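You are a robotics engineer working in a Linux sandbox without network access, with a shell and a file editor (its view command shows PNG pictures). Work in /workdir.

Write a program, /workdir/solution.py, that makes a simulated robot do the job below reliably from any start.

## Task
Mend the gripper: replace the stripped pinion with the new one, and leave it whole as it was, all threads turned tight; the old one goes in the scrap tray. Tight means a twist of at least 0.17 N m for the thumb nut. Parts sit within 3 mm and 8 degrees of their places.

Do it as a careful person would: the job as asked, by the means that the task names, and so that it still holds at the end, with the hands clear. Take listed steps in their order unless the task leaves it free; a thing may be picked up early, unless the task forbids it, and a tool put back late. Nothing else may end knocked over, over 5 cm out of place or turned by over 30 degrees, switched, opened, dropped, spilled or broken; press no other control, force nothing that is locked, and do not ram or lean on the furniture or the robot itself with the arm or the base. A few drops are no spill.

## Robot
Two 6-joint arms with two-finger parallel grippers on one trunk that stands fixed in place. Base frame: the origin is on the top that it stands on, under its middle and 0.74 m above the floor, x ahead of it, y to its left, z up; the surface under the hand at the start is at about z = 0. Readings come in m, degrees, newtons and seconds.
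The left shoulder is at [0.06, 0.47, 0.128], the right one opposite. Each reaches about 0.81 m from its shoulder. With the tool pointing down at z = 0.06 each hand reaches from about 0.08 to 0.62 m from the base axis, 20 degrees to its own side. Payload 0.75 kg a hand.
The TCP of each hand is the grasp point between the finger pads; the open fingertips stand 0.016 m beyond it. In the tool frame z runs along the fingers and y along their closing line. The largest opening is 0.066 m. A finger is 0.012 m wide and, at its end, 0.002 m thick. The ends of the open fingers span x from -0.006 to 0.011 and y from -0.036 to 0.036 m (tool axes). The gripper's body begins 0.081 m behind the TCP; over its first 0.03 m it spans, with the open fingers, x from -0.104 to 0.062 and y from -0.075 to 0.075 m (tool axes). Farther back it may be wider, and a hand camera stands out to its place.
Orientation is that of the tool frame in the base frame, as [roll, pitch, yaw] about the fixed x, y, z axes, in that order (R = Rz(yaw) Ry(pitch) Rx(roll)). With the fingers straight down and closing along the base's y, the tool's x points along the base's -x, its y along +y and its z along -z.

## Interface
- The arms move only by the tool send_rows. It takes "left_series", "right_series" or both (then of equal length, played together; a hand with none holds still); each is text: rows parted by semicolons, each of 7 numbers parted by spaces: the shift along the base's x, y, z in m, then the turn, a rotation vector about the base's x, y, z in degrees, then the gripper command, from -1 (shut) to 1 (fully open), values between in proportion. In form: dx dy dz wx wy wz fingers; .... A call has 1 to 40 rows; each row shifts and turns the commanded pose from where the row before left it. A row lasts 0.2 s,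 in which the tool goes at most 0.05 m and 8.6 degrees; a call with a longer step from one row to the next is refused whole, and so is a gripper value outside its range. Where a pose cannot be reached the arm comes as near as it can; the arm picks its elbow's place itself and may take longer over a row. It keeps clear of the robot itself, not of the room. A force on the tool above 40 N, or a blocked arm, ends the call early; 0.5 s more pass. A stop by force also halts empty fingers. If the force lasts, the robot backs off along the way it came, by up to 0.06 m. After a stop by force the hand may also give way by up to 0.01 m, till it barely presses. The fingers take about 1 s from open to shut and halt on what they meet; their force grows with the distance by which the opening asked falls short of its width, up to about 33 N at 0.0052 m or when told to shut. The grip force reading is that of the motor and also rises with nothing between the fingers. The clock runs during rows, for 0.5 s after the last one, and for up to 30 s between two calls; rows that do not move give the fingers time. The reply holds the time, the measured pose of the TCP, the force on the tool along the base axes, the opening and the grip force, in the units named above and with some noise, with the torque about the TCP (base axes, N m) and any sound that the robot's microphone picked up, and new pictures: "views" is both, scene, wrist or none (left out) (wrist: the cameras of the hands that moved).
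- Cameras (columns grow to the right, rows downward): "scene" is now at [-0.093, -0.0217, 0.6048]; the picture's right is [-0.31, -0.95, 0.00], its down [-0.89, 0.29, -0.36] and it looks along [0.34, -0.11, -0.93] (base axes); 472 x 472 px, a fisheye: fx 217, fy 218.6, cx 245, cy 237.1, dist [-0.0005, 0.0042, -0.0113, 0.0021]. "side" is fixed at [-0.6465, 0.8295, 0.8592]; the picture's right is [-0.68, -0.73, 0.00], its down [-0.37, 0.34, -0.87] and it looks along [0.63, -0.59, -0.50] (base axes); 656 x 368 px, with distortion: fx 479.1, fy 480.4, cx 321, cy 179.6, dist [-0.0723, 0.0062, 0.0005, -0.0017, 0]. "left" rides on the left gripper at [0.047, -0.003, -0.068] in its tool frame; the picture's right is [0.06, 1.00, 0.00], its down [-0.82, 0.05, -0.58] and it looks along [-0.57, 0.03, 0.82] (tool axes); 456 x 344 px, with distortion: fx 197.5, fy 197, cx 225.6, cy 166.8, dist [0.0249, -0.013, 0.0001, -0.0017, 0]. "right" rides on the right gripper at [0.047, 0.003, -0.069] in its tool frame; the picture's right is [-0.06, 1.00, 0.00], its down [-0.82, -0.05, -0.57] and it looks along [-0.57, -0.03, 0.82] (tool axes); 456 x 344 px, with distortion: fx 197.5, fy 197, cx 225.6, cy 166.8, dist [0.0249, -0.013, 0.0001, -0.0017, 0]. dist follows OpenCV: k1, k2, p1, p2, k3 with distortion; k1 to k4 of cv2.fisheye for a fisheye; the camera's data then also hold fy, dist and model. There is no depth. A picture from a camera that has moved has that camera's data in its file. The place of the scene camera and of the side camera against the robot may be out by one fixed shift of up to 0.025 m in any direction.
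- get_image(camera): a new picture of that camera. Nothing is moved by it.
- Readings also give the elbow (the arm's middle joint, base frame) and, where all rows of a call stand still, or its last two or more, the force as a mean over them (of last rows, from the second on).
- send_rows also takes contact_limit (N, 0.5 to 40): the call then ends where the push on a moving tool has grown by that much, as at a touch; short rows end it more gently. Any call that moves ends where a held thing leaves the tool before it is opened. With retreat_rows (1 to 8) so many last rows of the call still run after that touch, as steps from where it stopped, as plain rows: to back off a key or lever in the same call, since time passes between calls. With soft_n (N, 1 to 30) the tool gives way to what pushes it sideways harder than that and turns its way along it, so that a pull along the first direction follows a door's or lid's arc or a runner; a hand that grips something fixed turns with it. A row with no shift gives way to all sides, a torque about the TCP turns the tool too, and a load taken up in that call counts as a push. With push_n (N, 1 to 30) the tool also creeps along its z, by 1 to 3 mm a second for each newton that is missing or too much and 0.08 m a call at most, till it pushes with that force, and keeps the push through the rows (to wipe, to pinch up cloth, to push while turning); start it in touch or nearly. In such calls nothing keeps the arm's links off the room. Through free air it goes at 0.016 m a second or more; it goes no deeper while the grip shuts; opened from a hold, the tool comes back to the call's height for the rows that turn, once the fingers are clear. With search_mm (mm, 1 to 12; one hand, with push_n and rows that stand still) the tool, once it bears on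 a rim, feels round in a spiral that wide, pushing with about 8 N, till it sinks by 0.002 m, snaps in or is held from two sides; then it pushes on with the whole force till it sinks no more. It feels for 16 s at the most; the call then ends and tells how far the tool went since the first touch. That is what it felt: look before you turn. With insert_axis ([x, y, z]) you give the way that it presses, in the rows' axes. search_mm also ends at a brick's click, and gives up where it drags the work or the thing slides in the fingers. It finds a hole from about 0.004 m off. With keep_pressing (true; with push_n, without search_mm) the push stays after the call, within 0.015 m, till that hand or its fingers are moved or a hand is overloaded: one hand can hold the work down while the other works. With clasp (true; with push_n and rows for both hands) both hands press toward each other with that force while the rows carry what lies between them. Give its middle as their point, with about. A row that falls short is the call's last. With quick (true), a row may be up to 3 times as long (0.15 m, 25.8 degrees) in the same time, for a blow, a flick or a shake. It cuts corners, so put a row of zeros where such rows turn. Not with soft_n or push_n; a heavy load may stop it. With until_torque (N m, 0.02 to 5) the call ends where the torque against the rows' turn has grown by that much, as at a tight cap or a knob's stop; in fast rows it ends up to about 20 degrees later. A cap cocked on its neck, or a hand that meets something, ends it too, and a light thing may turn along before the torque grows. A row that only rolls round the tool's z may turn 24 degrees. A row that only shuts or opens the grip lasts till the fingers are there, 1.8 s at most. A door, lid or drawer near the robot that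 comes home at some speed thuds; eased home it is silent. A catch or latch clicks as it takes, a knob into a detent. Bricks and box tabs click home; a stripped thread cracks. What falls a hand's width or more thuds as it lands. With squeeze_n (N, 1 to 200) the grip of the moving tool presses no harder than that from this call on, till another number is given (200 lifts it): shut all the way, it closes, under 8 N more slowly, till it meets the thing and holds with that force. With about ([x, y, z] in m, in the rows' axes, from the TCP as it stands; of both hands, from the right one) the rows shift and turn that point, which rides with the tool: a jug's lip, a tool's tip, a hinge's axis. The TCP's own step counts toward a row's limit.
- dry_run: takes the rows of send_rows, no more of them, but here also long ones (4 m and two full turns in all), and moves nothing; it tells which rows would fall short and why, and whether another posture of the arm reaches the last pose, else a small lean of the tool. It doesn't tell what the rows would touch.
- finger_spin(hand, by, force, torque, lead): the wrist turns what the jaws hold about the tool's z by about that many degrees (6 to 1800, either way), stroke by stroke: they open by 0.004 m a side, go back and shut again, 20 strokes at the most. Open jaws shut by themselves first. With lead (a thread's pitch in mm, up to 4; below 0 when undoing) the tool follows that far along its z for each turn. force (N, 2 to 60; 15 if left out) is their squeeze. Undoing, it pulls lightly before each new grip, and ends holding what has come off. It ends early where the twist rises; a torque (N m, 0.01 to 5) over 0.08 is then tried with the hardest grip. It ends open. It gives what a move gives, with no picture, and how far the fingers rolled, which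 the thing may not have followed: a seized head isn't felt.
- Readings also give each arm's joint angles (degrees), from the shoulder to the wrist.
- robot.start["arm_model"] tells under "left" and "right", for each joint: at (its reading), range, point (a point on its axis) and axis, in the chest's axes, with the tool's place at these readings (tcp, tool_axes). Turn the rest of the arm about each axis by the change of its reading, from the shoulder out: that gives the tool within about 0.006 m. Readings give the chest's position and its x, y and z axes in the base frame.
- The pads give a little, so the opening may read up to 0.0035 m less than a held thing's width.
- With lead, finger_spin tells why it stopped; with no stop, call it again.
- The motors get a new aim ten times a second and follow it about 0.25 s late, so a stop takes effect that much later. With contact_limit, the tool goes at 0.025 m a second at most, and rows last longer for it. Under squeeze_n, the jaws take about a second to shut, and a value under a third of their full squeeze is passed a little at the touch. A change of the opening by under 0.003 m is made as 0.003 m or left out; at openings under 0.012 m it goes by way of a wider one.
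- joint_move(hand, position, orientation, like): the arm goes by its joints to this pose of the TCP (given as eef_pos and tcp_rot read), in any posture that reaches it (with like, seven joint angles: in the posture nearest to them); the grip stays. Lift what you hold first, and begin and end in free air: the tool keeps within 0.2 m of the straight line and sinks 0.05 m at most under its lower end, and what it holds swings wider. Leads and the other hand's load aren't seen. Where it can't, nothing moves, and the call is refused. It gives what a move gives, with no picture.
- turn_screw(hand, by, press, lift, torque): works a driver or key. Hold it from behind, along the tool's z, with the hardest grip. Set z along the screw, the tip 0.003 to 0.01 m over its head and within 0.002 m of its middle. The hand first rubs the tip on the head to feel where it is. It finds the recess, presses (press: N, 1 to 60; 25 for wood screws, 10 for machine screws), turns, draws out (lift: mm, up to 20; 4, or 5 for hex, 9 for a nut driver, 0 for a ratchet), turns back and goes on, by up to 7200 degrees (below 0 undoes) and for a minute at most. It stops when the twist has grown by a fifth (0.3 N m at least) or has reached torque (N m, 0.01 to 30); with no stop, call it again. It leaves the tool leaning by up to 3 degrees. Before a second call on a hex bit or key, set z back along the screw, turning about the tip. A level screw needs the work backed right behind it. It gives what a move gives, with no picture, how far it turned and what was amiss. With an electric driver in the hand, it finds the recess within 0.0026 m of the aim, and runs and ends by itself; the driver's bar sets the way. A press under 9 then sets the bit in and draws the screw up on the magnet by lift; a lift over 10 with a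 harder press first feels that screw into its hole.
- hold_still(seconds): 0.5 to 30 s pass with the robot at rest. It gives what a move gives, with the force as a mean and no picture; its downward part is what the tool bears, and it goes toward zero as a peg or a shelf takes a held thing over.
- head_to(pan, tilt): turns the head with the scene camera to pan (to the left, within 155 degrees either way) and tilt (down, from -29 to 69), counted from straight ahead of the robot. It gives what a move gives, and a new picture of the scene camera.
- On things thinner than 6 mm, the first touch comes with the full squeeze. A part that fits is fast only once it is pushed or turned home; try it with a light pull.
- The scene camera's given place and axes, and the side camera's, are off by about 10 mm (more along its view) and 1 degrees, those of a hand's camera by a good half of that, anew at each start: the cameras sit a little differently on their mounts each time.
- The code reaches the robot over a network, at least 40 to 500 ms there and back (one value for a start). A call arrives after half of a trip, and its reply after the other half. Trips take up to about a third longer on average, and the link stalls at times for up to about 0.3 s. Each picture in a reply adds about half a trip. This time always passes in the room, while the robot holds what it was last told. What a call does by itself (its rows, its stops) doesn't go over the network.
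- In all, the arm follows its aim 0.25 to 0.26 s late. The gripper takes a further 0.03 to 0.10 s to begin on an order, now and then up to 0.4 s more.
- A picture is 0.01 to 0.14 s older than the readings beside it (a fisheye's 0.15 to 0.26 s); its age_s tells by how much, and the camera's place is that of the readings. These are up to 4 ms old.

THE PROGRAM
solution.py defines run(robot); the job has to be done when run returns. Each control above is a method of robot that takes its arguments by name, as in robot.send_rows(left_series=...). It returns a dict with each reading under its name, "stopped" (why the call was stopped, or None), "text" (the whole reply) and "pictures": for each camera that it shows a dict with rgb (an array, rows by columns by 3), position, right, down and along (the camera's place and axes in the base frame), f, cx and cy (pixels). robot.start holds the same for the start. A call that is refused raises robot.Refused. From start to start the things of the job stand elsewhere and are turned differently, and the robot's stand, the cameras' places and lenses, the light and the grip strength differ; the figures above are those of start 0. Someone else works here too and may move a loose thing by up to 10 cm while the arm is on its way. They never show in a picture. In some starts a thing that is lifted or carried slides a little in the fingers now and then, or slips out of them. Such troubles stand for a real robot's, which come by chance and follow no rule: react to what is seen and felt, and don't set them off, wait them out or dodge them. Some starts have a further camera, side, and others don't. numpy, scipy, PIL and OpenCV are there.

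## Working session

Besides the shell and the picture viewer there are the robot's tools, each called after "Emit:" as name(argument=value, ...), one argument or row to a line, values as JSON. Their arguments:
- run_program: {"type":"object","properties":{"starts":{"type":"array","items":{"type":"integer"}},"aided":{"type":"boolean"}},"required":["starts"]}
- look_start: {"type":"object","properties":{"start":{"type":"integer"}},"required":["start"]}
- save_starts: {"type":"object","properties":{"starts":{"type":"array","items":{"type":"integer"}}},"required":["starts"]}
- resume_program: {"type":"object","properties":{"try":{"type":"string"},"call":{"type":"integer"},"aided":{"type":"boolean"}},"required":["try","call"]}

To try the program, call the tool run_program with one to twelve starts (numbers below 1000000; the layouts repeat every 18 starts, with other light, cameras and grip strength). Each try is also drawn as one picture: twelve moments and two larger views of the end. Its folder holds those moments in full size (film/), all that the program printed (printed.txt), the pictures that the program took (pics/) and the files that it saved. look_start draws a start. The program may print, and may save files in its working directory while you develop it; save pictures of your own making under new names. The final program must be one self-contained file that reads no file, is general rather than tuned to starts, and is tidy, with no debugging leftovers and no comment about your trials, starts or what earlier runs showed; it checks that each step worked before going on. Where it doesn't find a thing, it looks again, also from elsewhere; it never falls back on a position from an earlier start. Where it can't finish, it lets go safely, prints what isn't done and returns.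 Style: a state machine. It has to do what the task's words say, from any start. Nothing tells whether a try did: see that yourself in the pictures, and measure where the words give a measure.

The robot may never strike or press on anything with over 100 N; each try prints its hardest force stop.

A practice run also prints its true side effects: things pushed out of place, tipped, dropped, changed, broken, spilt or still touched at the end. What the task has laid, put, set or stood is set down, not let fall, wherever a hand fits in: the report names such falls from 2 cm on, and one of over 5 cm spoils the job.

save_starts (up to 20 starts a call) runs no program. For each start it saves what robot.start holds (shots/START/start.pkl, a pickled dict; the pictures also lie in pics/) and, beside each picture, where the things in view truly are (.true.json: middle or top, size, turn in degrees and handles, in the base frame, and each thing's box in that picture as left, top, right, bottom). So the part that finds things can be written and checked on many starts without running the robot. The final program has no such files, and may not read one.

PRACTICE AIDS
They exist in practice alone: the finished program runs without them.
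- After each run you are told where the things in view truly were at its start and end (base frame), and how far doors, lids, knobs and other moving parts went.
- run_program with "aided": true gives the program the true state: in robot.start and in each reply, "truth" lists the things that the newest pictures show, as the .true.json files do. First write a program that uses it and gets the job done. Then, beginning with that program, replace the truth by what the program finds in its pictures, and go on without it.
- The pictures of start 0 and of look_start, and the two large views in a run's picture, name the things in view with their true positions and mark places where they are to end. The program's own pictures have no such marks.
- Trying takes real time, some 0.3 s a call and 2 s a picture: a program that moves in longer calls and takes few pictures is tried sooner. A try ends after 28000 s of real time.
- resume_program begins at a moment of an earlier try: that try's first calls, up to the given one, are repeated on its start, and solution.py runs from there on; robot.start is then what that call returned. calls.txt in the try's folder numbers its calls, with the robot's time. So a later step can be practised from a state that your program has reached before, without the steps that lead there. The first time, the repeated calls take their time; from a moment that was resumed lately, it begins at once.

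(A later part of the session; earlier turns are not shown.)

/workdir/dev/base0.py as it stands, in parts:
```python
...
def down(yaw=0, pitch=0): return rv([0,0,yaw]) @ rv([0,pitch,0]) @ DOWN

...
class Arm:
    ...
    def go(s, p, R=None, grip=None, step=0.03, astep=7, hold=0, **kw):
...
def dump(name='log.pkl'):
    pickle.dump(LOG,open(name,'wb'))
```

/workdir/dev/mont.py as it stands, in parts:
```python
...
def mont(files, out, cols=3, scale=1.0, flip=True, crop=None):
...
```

View /tmp/m.png

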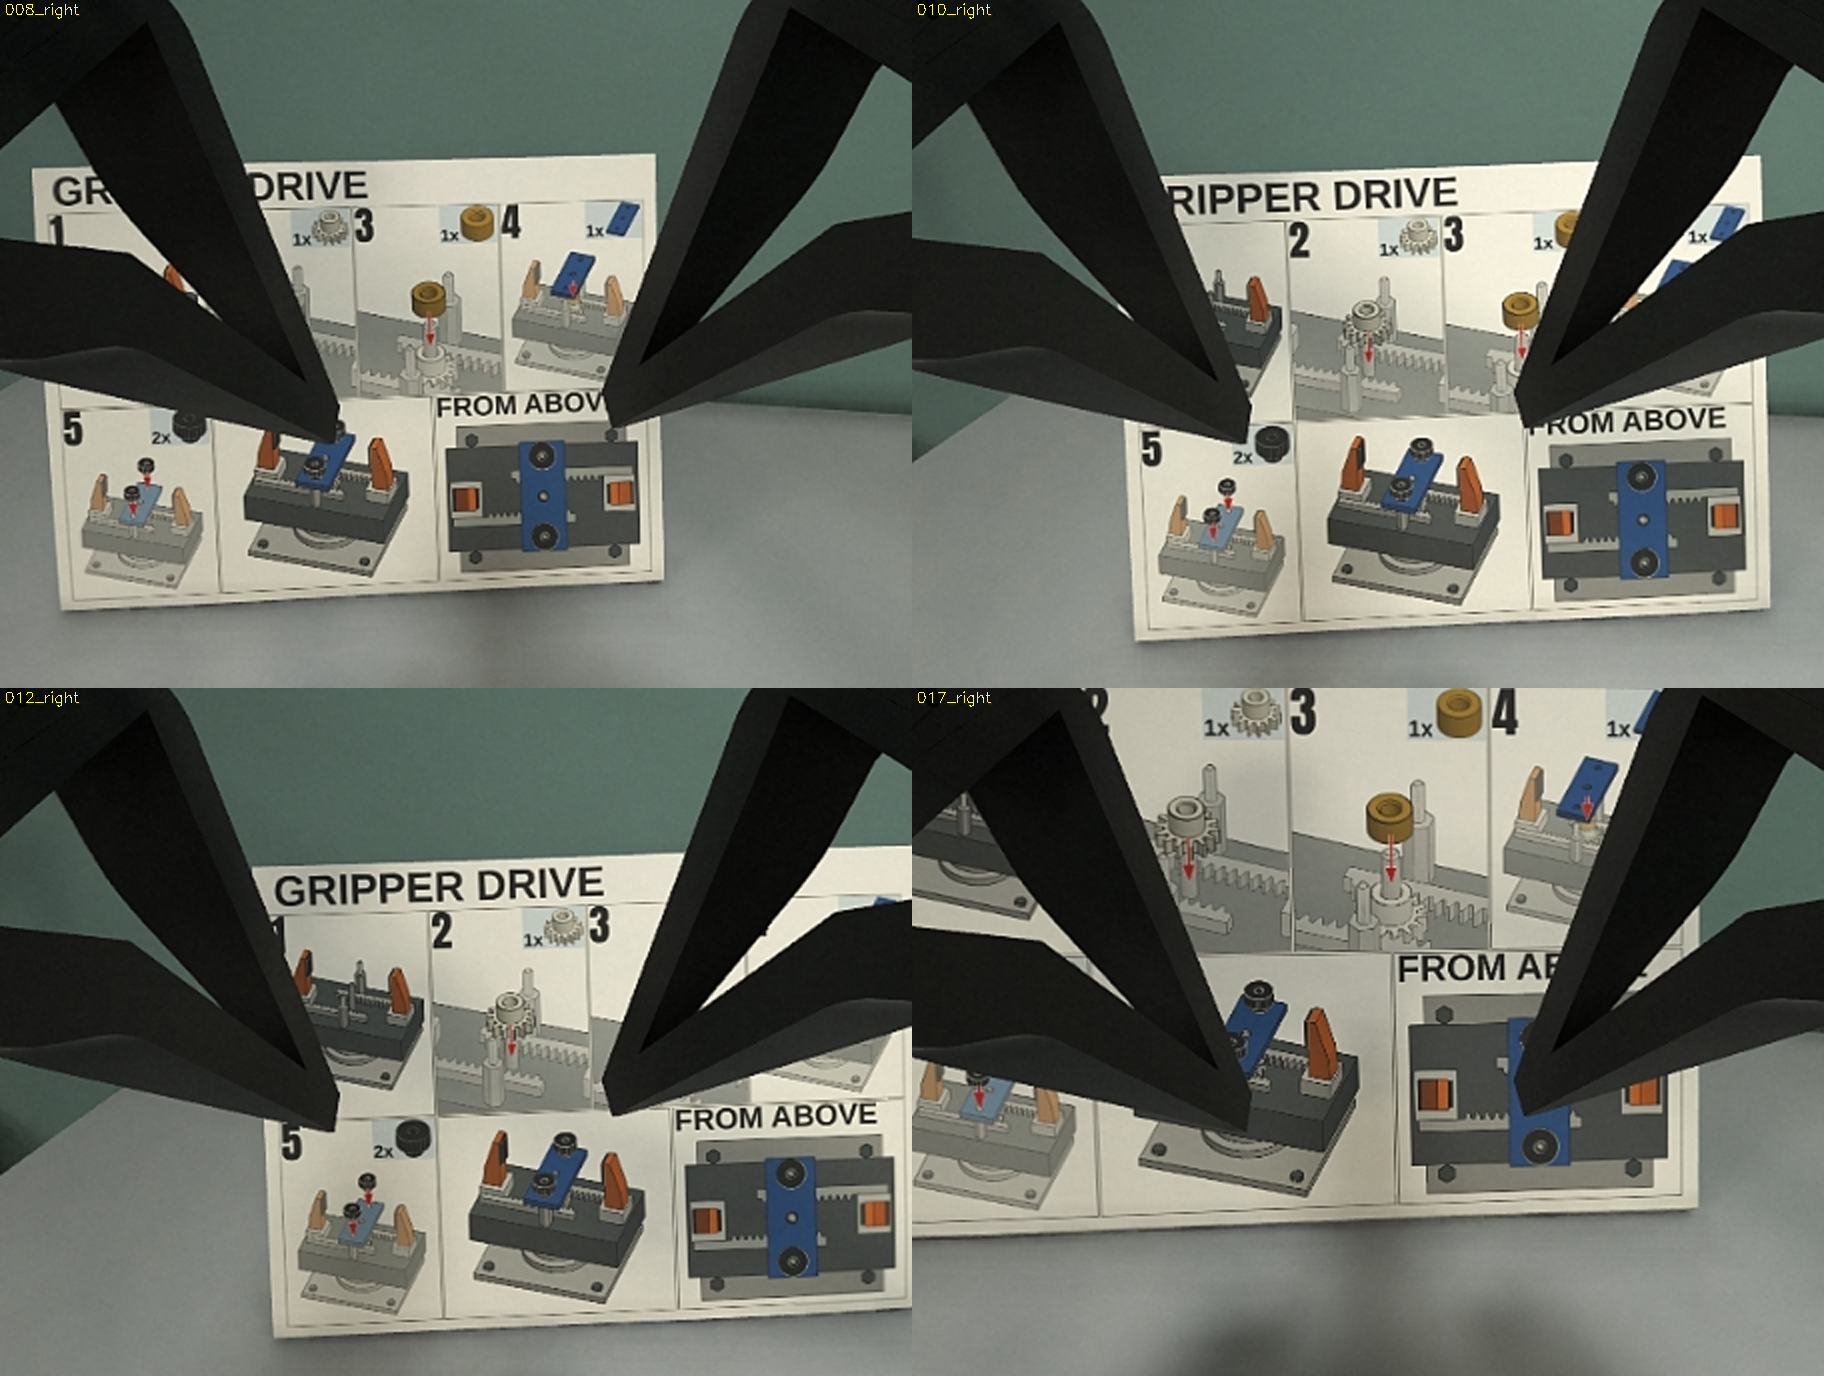

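```bash
cd /workdir; python3 dev/mont.py 002 4 1 22-51
```

```text
(no output)
```

View /tmp/m.png

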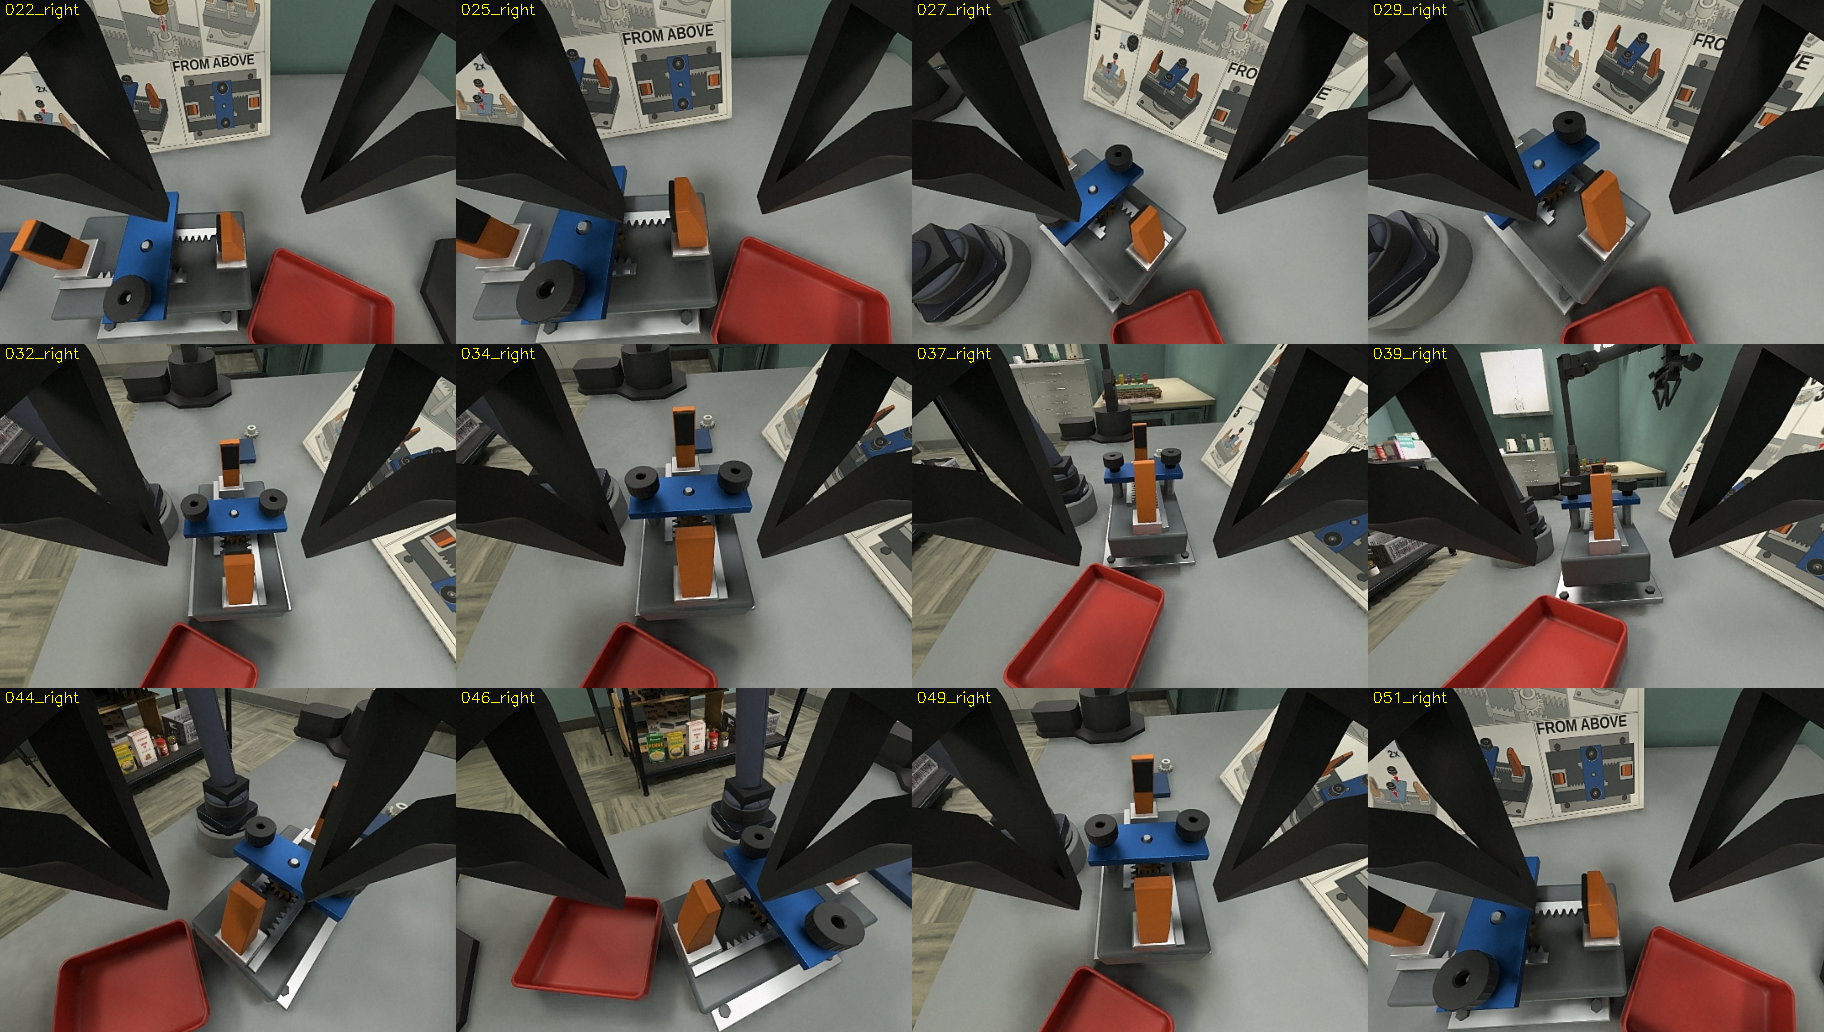

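```bash
cd /workdir; python3 -c "
import sys; sys.path.insert(0,'dev')
from mont import *
d='runs/002_start0/pics/'
mont([d+'034_right.png',d+'039_right.png',d+'025_right.png',d+'046_right.png'],'/tmp/m.png',2,3.0,True,(30,40,330,330))
"; ls -la --time-style=full-iso runs/002_start0
```

```text
total 10508
drwxr-xr-x 4 agent agent    4096 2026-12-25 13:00:48.822145529 +0000 .
drwxr-xr-x 3 agent agent    4096 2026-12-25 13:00:01.874143285 +0000 ..
-rw-r--r-- 1 agent agent     958 1970-01-01 00:00:00.000000000 +0000 calls.txt
drwxr-xr-x 2 agent agent    4096 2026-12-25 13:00:48.774145527 +0000 film
-rw-r--r-- 1 agent agent  800824 1970-01-01 00:00:00.000000000 +0000 film.png
-rw-r--r-- 1 agent agent 9920243 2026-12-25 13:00:43.710145285 +0000 log.pkl
drwxr-xr-x 2 agent agent    4096 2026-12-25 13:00:43.662601478 +0000 pics
-rw-r--r-- 1 agent agent    8737 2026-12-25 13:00:43.174145259 +0000 printed.txt
-rw-r--r-- 1 agent agent    3148 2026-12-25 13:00:01.890143286 +0000 solution.py
```

View /tmp/m.png

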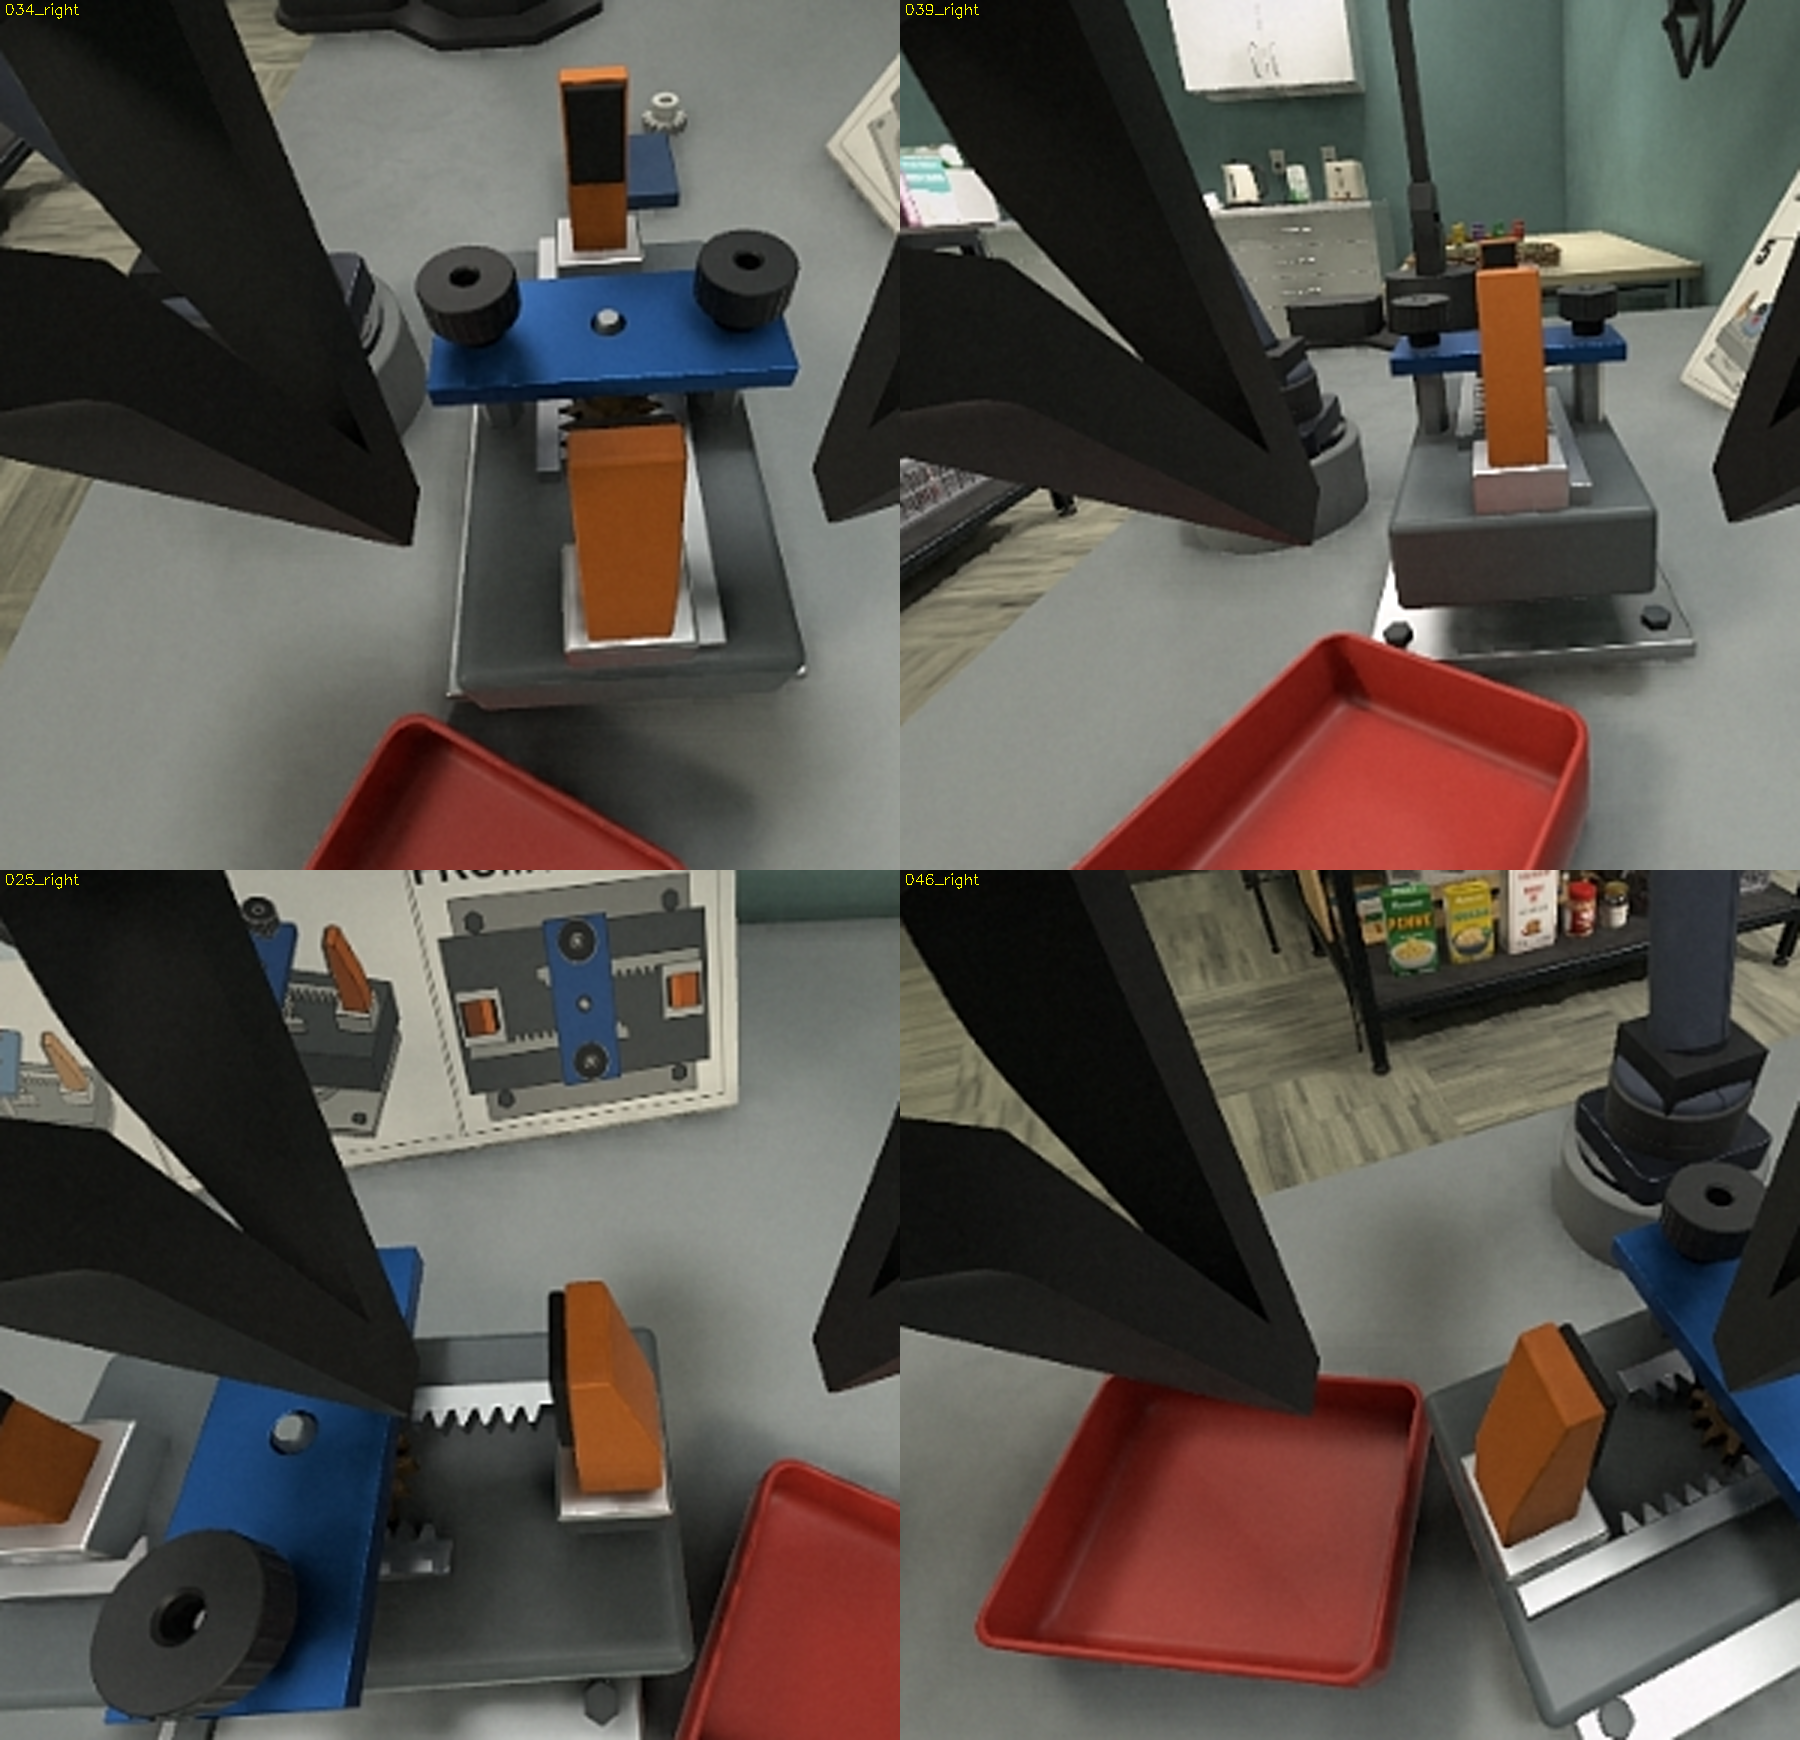

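```bash
cd /workdir; cat dev/base0.py - > solution.py <<'EOF'
def run(robot):
    tr={t['name']:t for t in robot.start['truth']}
    c=np.array(tr['bridge plate']['centre'])
    def snap(A,tag):
        r=A.snap(tag); r['reading']=dict(A.r); r['cp']=A.cp.copy(); r['cR']=A.cR.copy()
    try:
      for side,sg in (('right',1),('left',-1)):
        A=Arm(robot,side)
        A.go([0.22,-0.25*sg,0.25],down(0))
        for g in (1,0.5,0,-0.3,-0.6,-1,1):
            A.go(A.cp,grip=g,hold=4); snap(A,'finger')
        A.go(c+[0,-0.03*sg,0.08],down(0)); snap(A,'fix')
        for d,yaw in (([0,0,0.07],0),([-0.036,0,0.055],0),([0.036,0,0.055],0),([0.0,0,0.05],0),([0.0,0,0.06],30*sg),([0.0,0,0.06],60*sg),([0.0,0,0.06],90*sg),([0.02,0,0.06],120*sg),([0.02,0,0.06],60*sg),([0.0,0,0.06],0),([0.0,0,0.06],-40*sg),([0.0,0,0.06],-80*sg),([0.0,0,0.06],0)):
            A.go(c+d,down(yaw)); snap(A,'fix')
        if side=='right':
            for ax in range(3):
                for s in [1]*6+[-1]*9+[1]*3:
                    d=np.zeros(3); d[ax]=0.002*s
                    A.go(A.cp+d); snap(A,'step')
        A.go(c+[0,0,0.08],down(0))
        A.go([0.25,-0.3*sg,0.25],down(0))
    finally:
        dump()
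EOF
```

```text
(no output)
```

Emit:
run_program(
  starts=[13,7],
  aided=true,
)

```text
start 13: the program ran to its end; ended at 184 s after 198 calls; force stops 0; side effects: none; picture: runs/003_start13/film.png
truly, at the start (base frame, m): new pinion middle [0.274, 0.192, 0.01], turned -156.0 degrees; bridge plate middle [0.19, -0.02, 0.11], turned -90.0 degrees; thumb nut middle [0.154, -0.02, 0.124], turned -90.0 degrees; thumb nut middle [0.226, -0.02, 0.124], turned -90.0 degrees; stripped pinion middle [0.19, -0.02, 0.084], turned -90.0 degrees; scrap tray top [0.104, -0.241, 0.004], turned -93.0 degrees; peg stand middle [0.21, 0.22, 0.012], turned -90.0 degrees; leaflet middle [0.497, -0.055, 0.133], turned -81.0 degrees; scrap tray middle [0.104, -0.241, 0.016], turned -93.0 degrees
truly, at the end (base frame, m): new pinion middle [0.274, 0.192, 0.01], turned -156.0 degrees; bridge plate middle [0.19, -0.02, 0.11], turned -90.0 degrees; thumb nut middle [0.154, -0.02, 0.124], turned -90.0 degrees; thumb nut middle [0.226, -0.02, 0.124], turned -90.0 degrees; stripped pinion middle [0.19, -0.02, 0.084], turned -90.0 degrees; scrap tray top [0.104, -0.241, 0.004], turned -93.0 degrees; peg stand middle [0.21, 0.22, 0.012], turned -90.0 degrees; scrap tray middle [0.104, -0.241, 0.016], turned -93.0 degrees; leaflet middle [0.497, -0.055, 0.133], turned -81.0 degrees
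1.5, -1.1, 90.4, 80.5] None
go left t 155.0 cmd [ 0.226 -0.02   0.165] err mm [5.2 7.7 0.6] deg [ 0.2 -1.2  2.2] F [-8.1 22.7 -8.1] T [-0.37 -0.13  0.03] gap 0.0661 0.0 q [70.9, 32.6, 0.0, 54.2, -1.2, 93.0, 73.0] None
go left t 156.5 cmd [ 0.19 -0.02  0.16] err mm [  9.4   4.6 -14.1] deg [ 2.  -0.8  2.2] F [  7.6 -25.7   5.3] T [0.37 0.15 0.  ] gap 0.0661 0.1 q [74.4, 32.4, 0.0, 58.4, -1.2, 91.0, 76.6] None
go left t 158.7 cmd [ 0.19 -0.02  0.17] err mm [  7.    5.6 -16.9] deg [ 1.6 -0.4  2.3] F [-1.7  3.3 -8.6] T [-0.38 -0.12  0.01] gap 0.0661 0.1 q [74.5, 31.7, 0.0, 58.1, -0.8, 91.6, 46.7] None
go left t 160.9 cmd [ 0.19 -0.02  0.17] err mm [  7.6   5.5 -15.6] deg [1.2 0.4 2.2] F [  2.3 -10.   -1.7] T [0.22 0.04 0.04] gap 0.0661 0.1 q [74.1, 31.7, 0.0, 58.0, 0.1, 91.7, 16.3] None
go left t 163.2 cmd [ 0.19 -0.02  0.17] err mm [  7.2   5.9 -11.6] deg [1.  1.1 2.5] F [-0.5  0.1 -3.6] T [-0.12  0.03  0.  ] gap 0.0661 0.0 q [73.8, 31.6, 0.0, 57.3, 0.8, 92.4, -13.6] None
go left t 165.4 cmd [ 0.21 -0.02  0.17] err mm [7.6 6.8 1.5] deg [0.1 1.6 2.3] F [-7.  15.8 -5.4] T [-0.17 -0.17  0.02] gap 0.0661 0.0 q [71.4, 32.4, 0.0, 53.5, 1.5, 94.7, -46.3] None
go left t 168.4 cmd [ 0.21 -0.02  0.17] err mm [10.3  6.  -5.8] deg [0.1 0.5 2.1] F [ 3.4 -7.8  2.3] T [-0.03  0.11 -0.01] gap 0.0661 0.1 q [71.5, 32.4, 0.0, 54.9, 0.5, 93.0, 13.6] None
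go left t 171.4 cmd [ 0.19 -0.02  0.17] err mm [ 10.4   5.1 -13.3] deg [ 1.7 -0.6  1.9] F [  7.6 -25.9   5.9] T [0.39 0.12 0.  ] gap 0.0661 0.0 q [74.2, 32.2, 0.0, 56.6, -0.9, 92.7, 76.0] None
go left t 173.9 cmd [ 0.19 -0.02  0.17] err mm [ 9.5  7.3 -8.1] deg [ 2.5 -1.   1.8] F [-2.8 12.4 -7.7] T [-0.4  -0.09 -0.05] gap 0.0661 0.1 q [74.5, 32.2, 0.0, 55.7, -1.6, 94.2, 116.2] None
go left t 176.2 cmd [ 0.19 -0.02  0.17] err mm [8.3 6.8 0.9] deg [ 2.2 -0.7  1.6] F [-6.  20.5 -7.4] T [-0.33 -0.23 -0.02] gap 0.0661 0.1 q [74.5, 32.2, 0.0, 54.0, -1.2, 95.8, 156.0] None
go left t 179.7 cmd [ 0.19 -0.02  0.17] err mm [  8.9   4.7 -13.1] deg [ 1.7 -0.9  2.5] F [  7.3 -23.    5.6] T [0.35 0.21 0.05] gap 0.0661 0.1 q [74.5, 32.1, 0.0, 56.7, -1.3, 92.6, 76.9] None
go left t 181.2 cmd [ 0.19 -0.02  0.19] err mm [  9.    5.4 -14.5] deg [ 1.6 -1.   2.4] F [-2.8  7.4 -7.5] T [-0.38  0.01  0.02] gap 0.0661 0.0 q [74.5, 32.1, 0.0, 53.1, -1.3, 96.1, 76.8] None
go left t 184.3 cmd [0.25 0.3  0.25] err mm [10.9  3.1  3.4] deg [ 0.  -1.1  2.2] F [ 8.1 -7.8  5.6] T [-0.15 -0.35  0.01] gap 0.0661 0.0 q [40.3, -18.9, 0.0, 104.7, -0.7, 93.4, 42.4] None

start 7: the program ran to its end; ended at 178 s after 198 calls; force stops 0; side effects: none; picture: runs/003_start7/film.png
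truly, at the start (base frame, m): new pinion middle [0.091, 0.22, 0.01], turned -128.0 degrees; bridge plate middle [0.14, 0.03, 0.11], turned -90.0 degrees; thumb nut middle [0.104, 0.03, 0.124], turned -90.0 degrees; thumb nut middle [0.176, 0.03, 0.124], turned -90.0 degrees; scrap tray top [0.119, -0.185, 0.004], turned -117.0 degrees; peg stand middle [0.16, 0.27, 0.012], turned -90.0 degrees; light switch rocker middle [0.586, -0.486, 0.453], turned to 7.0 degrees (shut -7.0, open 7.0); second light switch rocker middle [0.586, -0.513, 0.453], turned to 7.0 degrees (shut -7.0, open 7.0); leaflet middle [0.419, -0.015, 0.133], turned -77.0 degrees
truly, at the end (base frame, m): new pinion middle [0.091, 0.22, 0.01], turned -128.0 degrees; bridge plate middle [0.14, 0.03, 0.11], turned -90.0 degrees; thumb nut middle [0.104, 0.03, 0.124], turned -90.0 degrees; thumb nut middle [0.176, 0.03, 0.124], turned -90.0 degrees; scrap tray top [0.119, -0.185, 0.004], turned -117.0 degrees; peg stand middle [0.16, 0.27, 0.012], turned -90.0 degrees; scrap tray middle [0.119, -0.185, 0.016], turned -117.0 degrees; leaflet middle [0.419, -0.015, 0.133], turned -77.0 degrees; light switch rocker middle [0.586, -0.486, 0.453], turned to 7.0 degrees (shut -7.0, open 7.0); second light switch rocker middle [0.586, -0.513, 0.453], turned to 7.0 degrees (shut -7.0, open 7.0)
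truly, parts that move: light switch rocker turns from -7 (shut) to 7 (open) degrees: 7 at the start, 7 to 7 on the way, 7 at the end; second light switch rocker turns from -7 (shut) to 7 (open) degrees: 7 at the start, 7 to 7 on the way, 7 at the end
0.0659 0.0 q [84.5, 17.0, 0.0, 79.3, -0.4, 83.9, 84.5] None
go left t 150.2 cmd [0.176 0.03  0.165] err mm [-1.9  1.6 -2.2] deg [ 0.2 -0.4  0.1] F [-4.7 18.  -6.9] T [-0.31  0.02  0.06] gap 0.0659 0.1 q [75.6, 19.2, 0.0, 76.4, -0.4, 84.5, 75.7] None
go left t 151.7 cmd [0.14 0.03 0.16] err mm [ 2.1 -1.7 -7.2] deg [ 0.9 -0.3  0. ] F [  2.7 -15.3   5.3] T [ 0.28  0.09 -0.02] gap 0.0659 0.0 q [79.6, 19.2, 0.0, 78.3, -0.4, 83.4, 79.7] None
go left t 153.7 cmd [0.14 0.03 0.17] err mm [ -1.1   1.8 -17. ] deg [1.8 0.3 0.2] F [-0.9  2.  -8.8] T [-0.3  -0.02  0.07] gap 0.0659 0.1 q [79.8, 19.1, 0.0, 78.4, 0.1, 84.4, 49.9] None
go left t 155.8 cmd [0.14 0.03 0.17] err mm [ -1.    0.9 -12.6] deg [1.5 0.5 0.1] F [-0.6  1.1 -6.4] T [-0.1  -0.13  0.02] gap 0.0659 0.1 q [79.7, 19.0, 0.0, 77.7, 0.3, 84.9, 19.6] None
go left t 157.9 cmd [0.14 0.03 0.17] err mm [ -1.    1.7 -12.2] deg [1.6 1.1 0.3] F [ 2.  -9.3  0.1] T [ 0.34 -0.02  0.01] gap 0.0659 0.2 q [79.4, 19.0, 0.0, 77.6, 0.8, 85.2, -10.4] None
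go left t 159.9 cmd [0.16 0.03 0.17] err mm [-2.6  2.3 -1.3] deg [1.  1.3 0.4] F [-3.6 17.5 -7.2] T [-0.33 -0.01  0.03] gap 0.0659 0.0 q [77.0, 19.0, 0.0, 75.6, 1.0, 86.7, -42.8] None
go left t 162.8 cmd [0.16 0.03 0.17] err mm [-0.   0.6 -3.3] deg [ 0.5  0.6 -0.2] F [ 2.6 -9.6  5.3] T [ 0.32  0.13 -0.03] gap 0.0659 0.0 q [77.0, 19.0, 0.0, 75.9, 0.5, 85.7, 16.8] None
go left t 165.6 cmd [0.14 0.03 0.17] err mm [ 1.1 -1.4 -7.6] deg [ 1.  -0.2 -0.2] F [  2.8 -13.    1.6] T [-0.32 -0.03 -0.04] gap 0.0659 0.1 q [79.7, 18.9, 0.0, 76.9, -0.4, 85.1, 79.6] None
go left t 167.9 cmd [0.14 0.03 0.17] err mm [-1.   0.8 -8.3] deg [ 1.8 -0.6 -0.4] F [-0.2  3.5 -4.4] T [-0.28 -0.13  0.  ] gap 0.0659 0.1 q [80.2, 18.9, 0.0, 77.1, -0.9, 85.6, 119.8] None
go left t 170.2 cmd [0.14 0.03 0.17] err mm [-0.5  2.  -4.1] deg [ 2.1 -0.7 -0.1] F [-2.7 14.7 -6.2] T [-0.28 -0.16 -0.03] gap 0.0659 0.0 q [80.2, 18.9, 0.0, 76.4, -1.0, 86.7, 160.1] None
go left t 173.6 cmd [0.14 0.03 0.17] err mm [-0.4 -0.2 -9.8] deg [ 1.2 -0.3  0.4] F [  3.4 -18.3   3.9] T [0.32 0.04 0.02] gap 0.0659 0.1 q [80.0, 18.8, 0.0, 77.4, -0.4, 84.9, 80.3] None
go left t 174.9 cmd [0.14 0.03 0.19] err mm [ -0.6   0.7 -15.6] deg [ 1.8 -0.2  0.3] F [ 0.5  3.7 -7.8] T [-0.24 -0.09  0.03] gap 0.0659 0.1 q [79.9, 18.8, 0.0, 74.8, -0.4, 88.1, 80.2] None
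go left t 177.6 cmd [0.25 0.3  0.25] err mm [ 3.5 -1.5  2.6] deg [-0.1 -0.   0.2] F [ 8.6 -7.4  5.5] T [-0.13 -0.24  0.03] gap 0.0659 0.0 q [41.5, -18.9, 0.0, 104.8, 0.1, 94.1, 41.6] None
```

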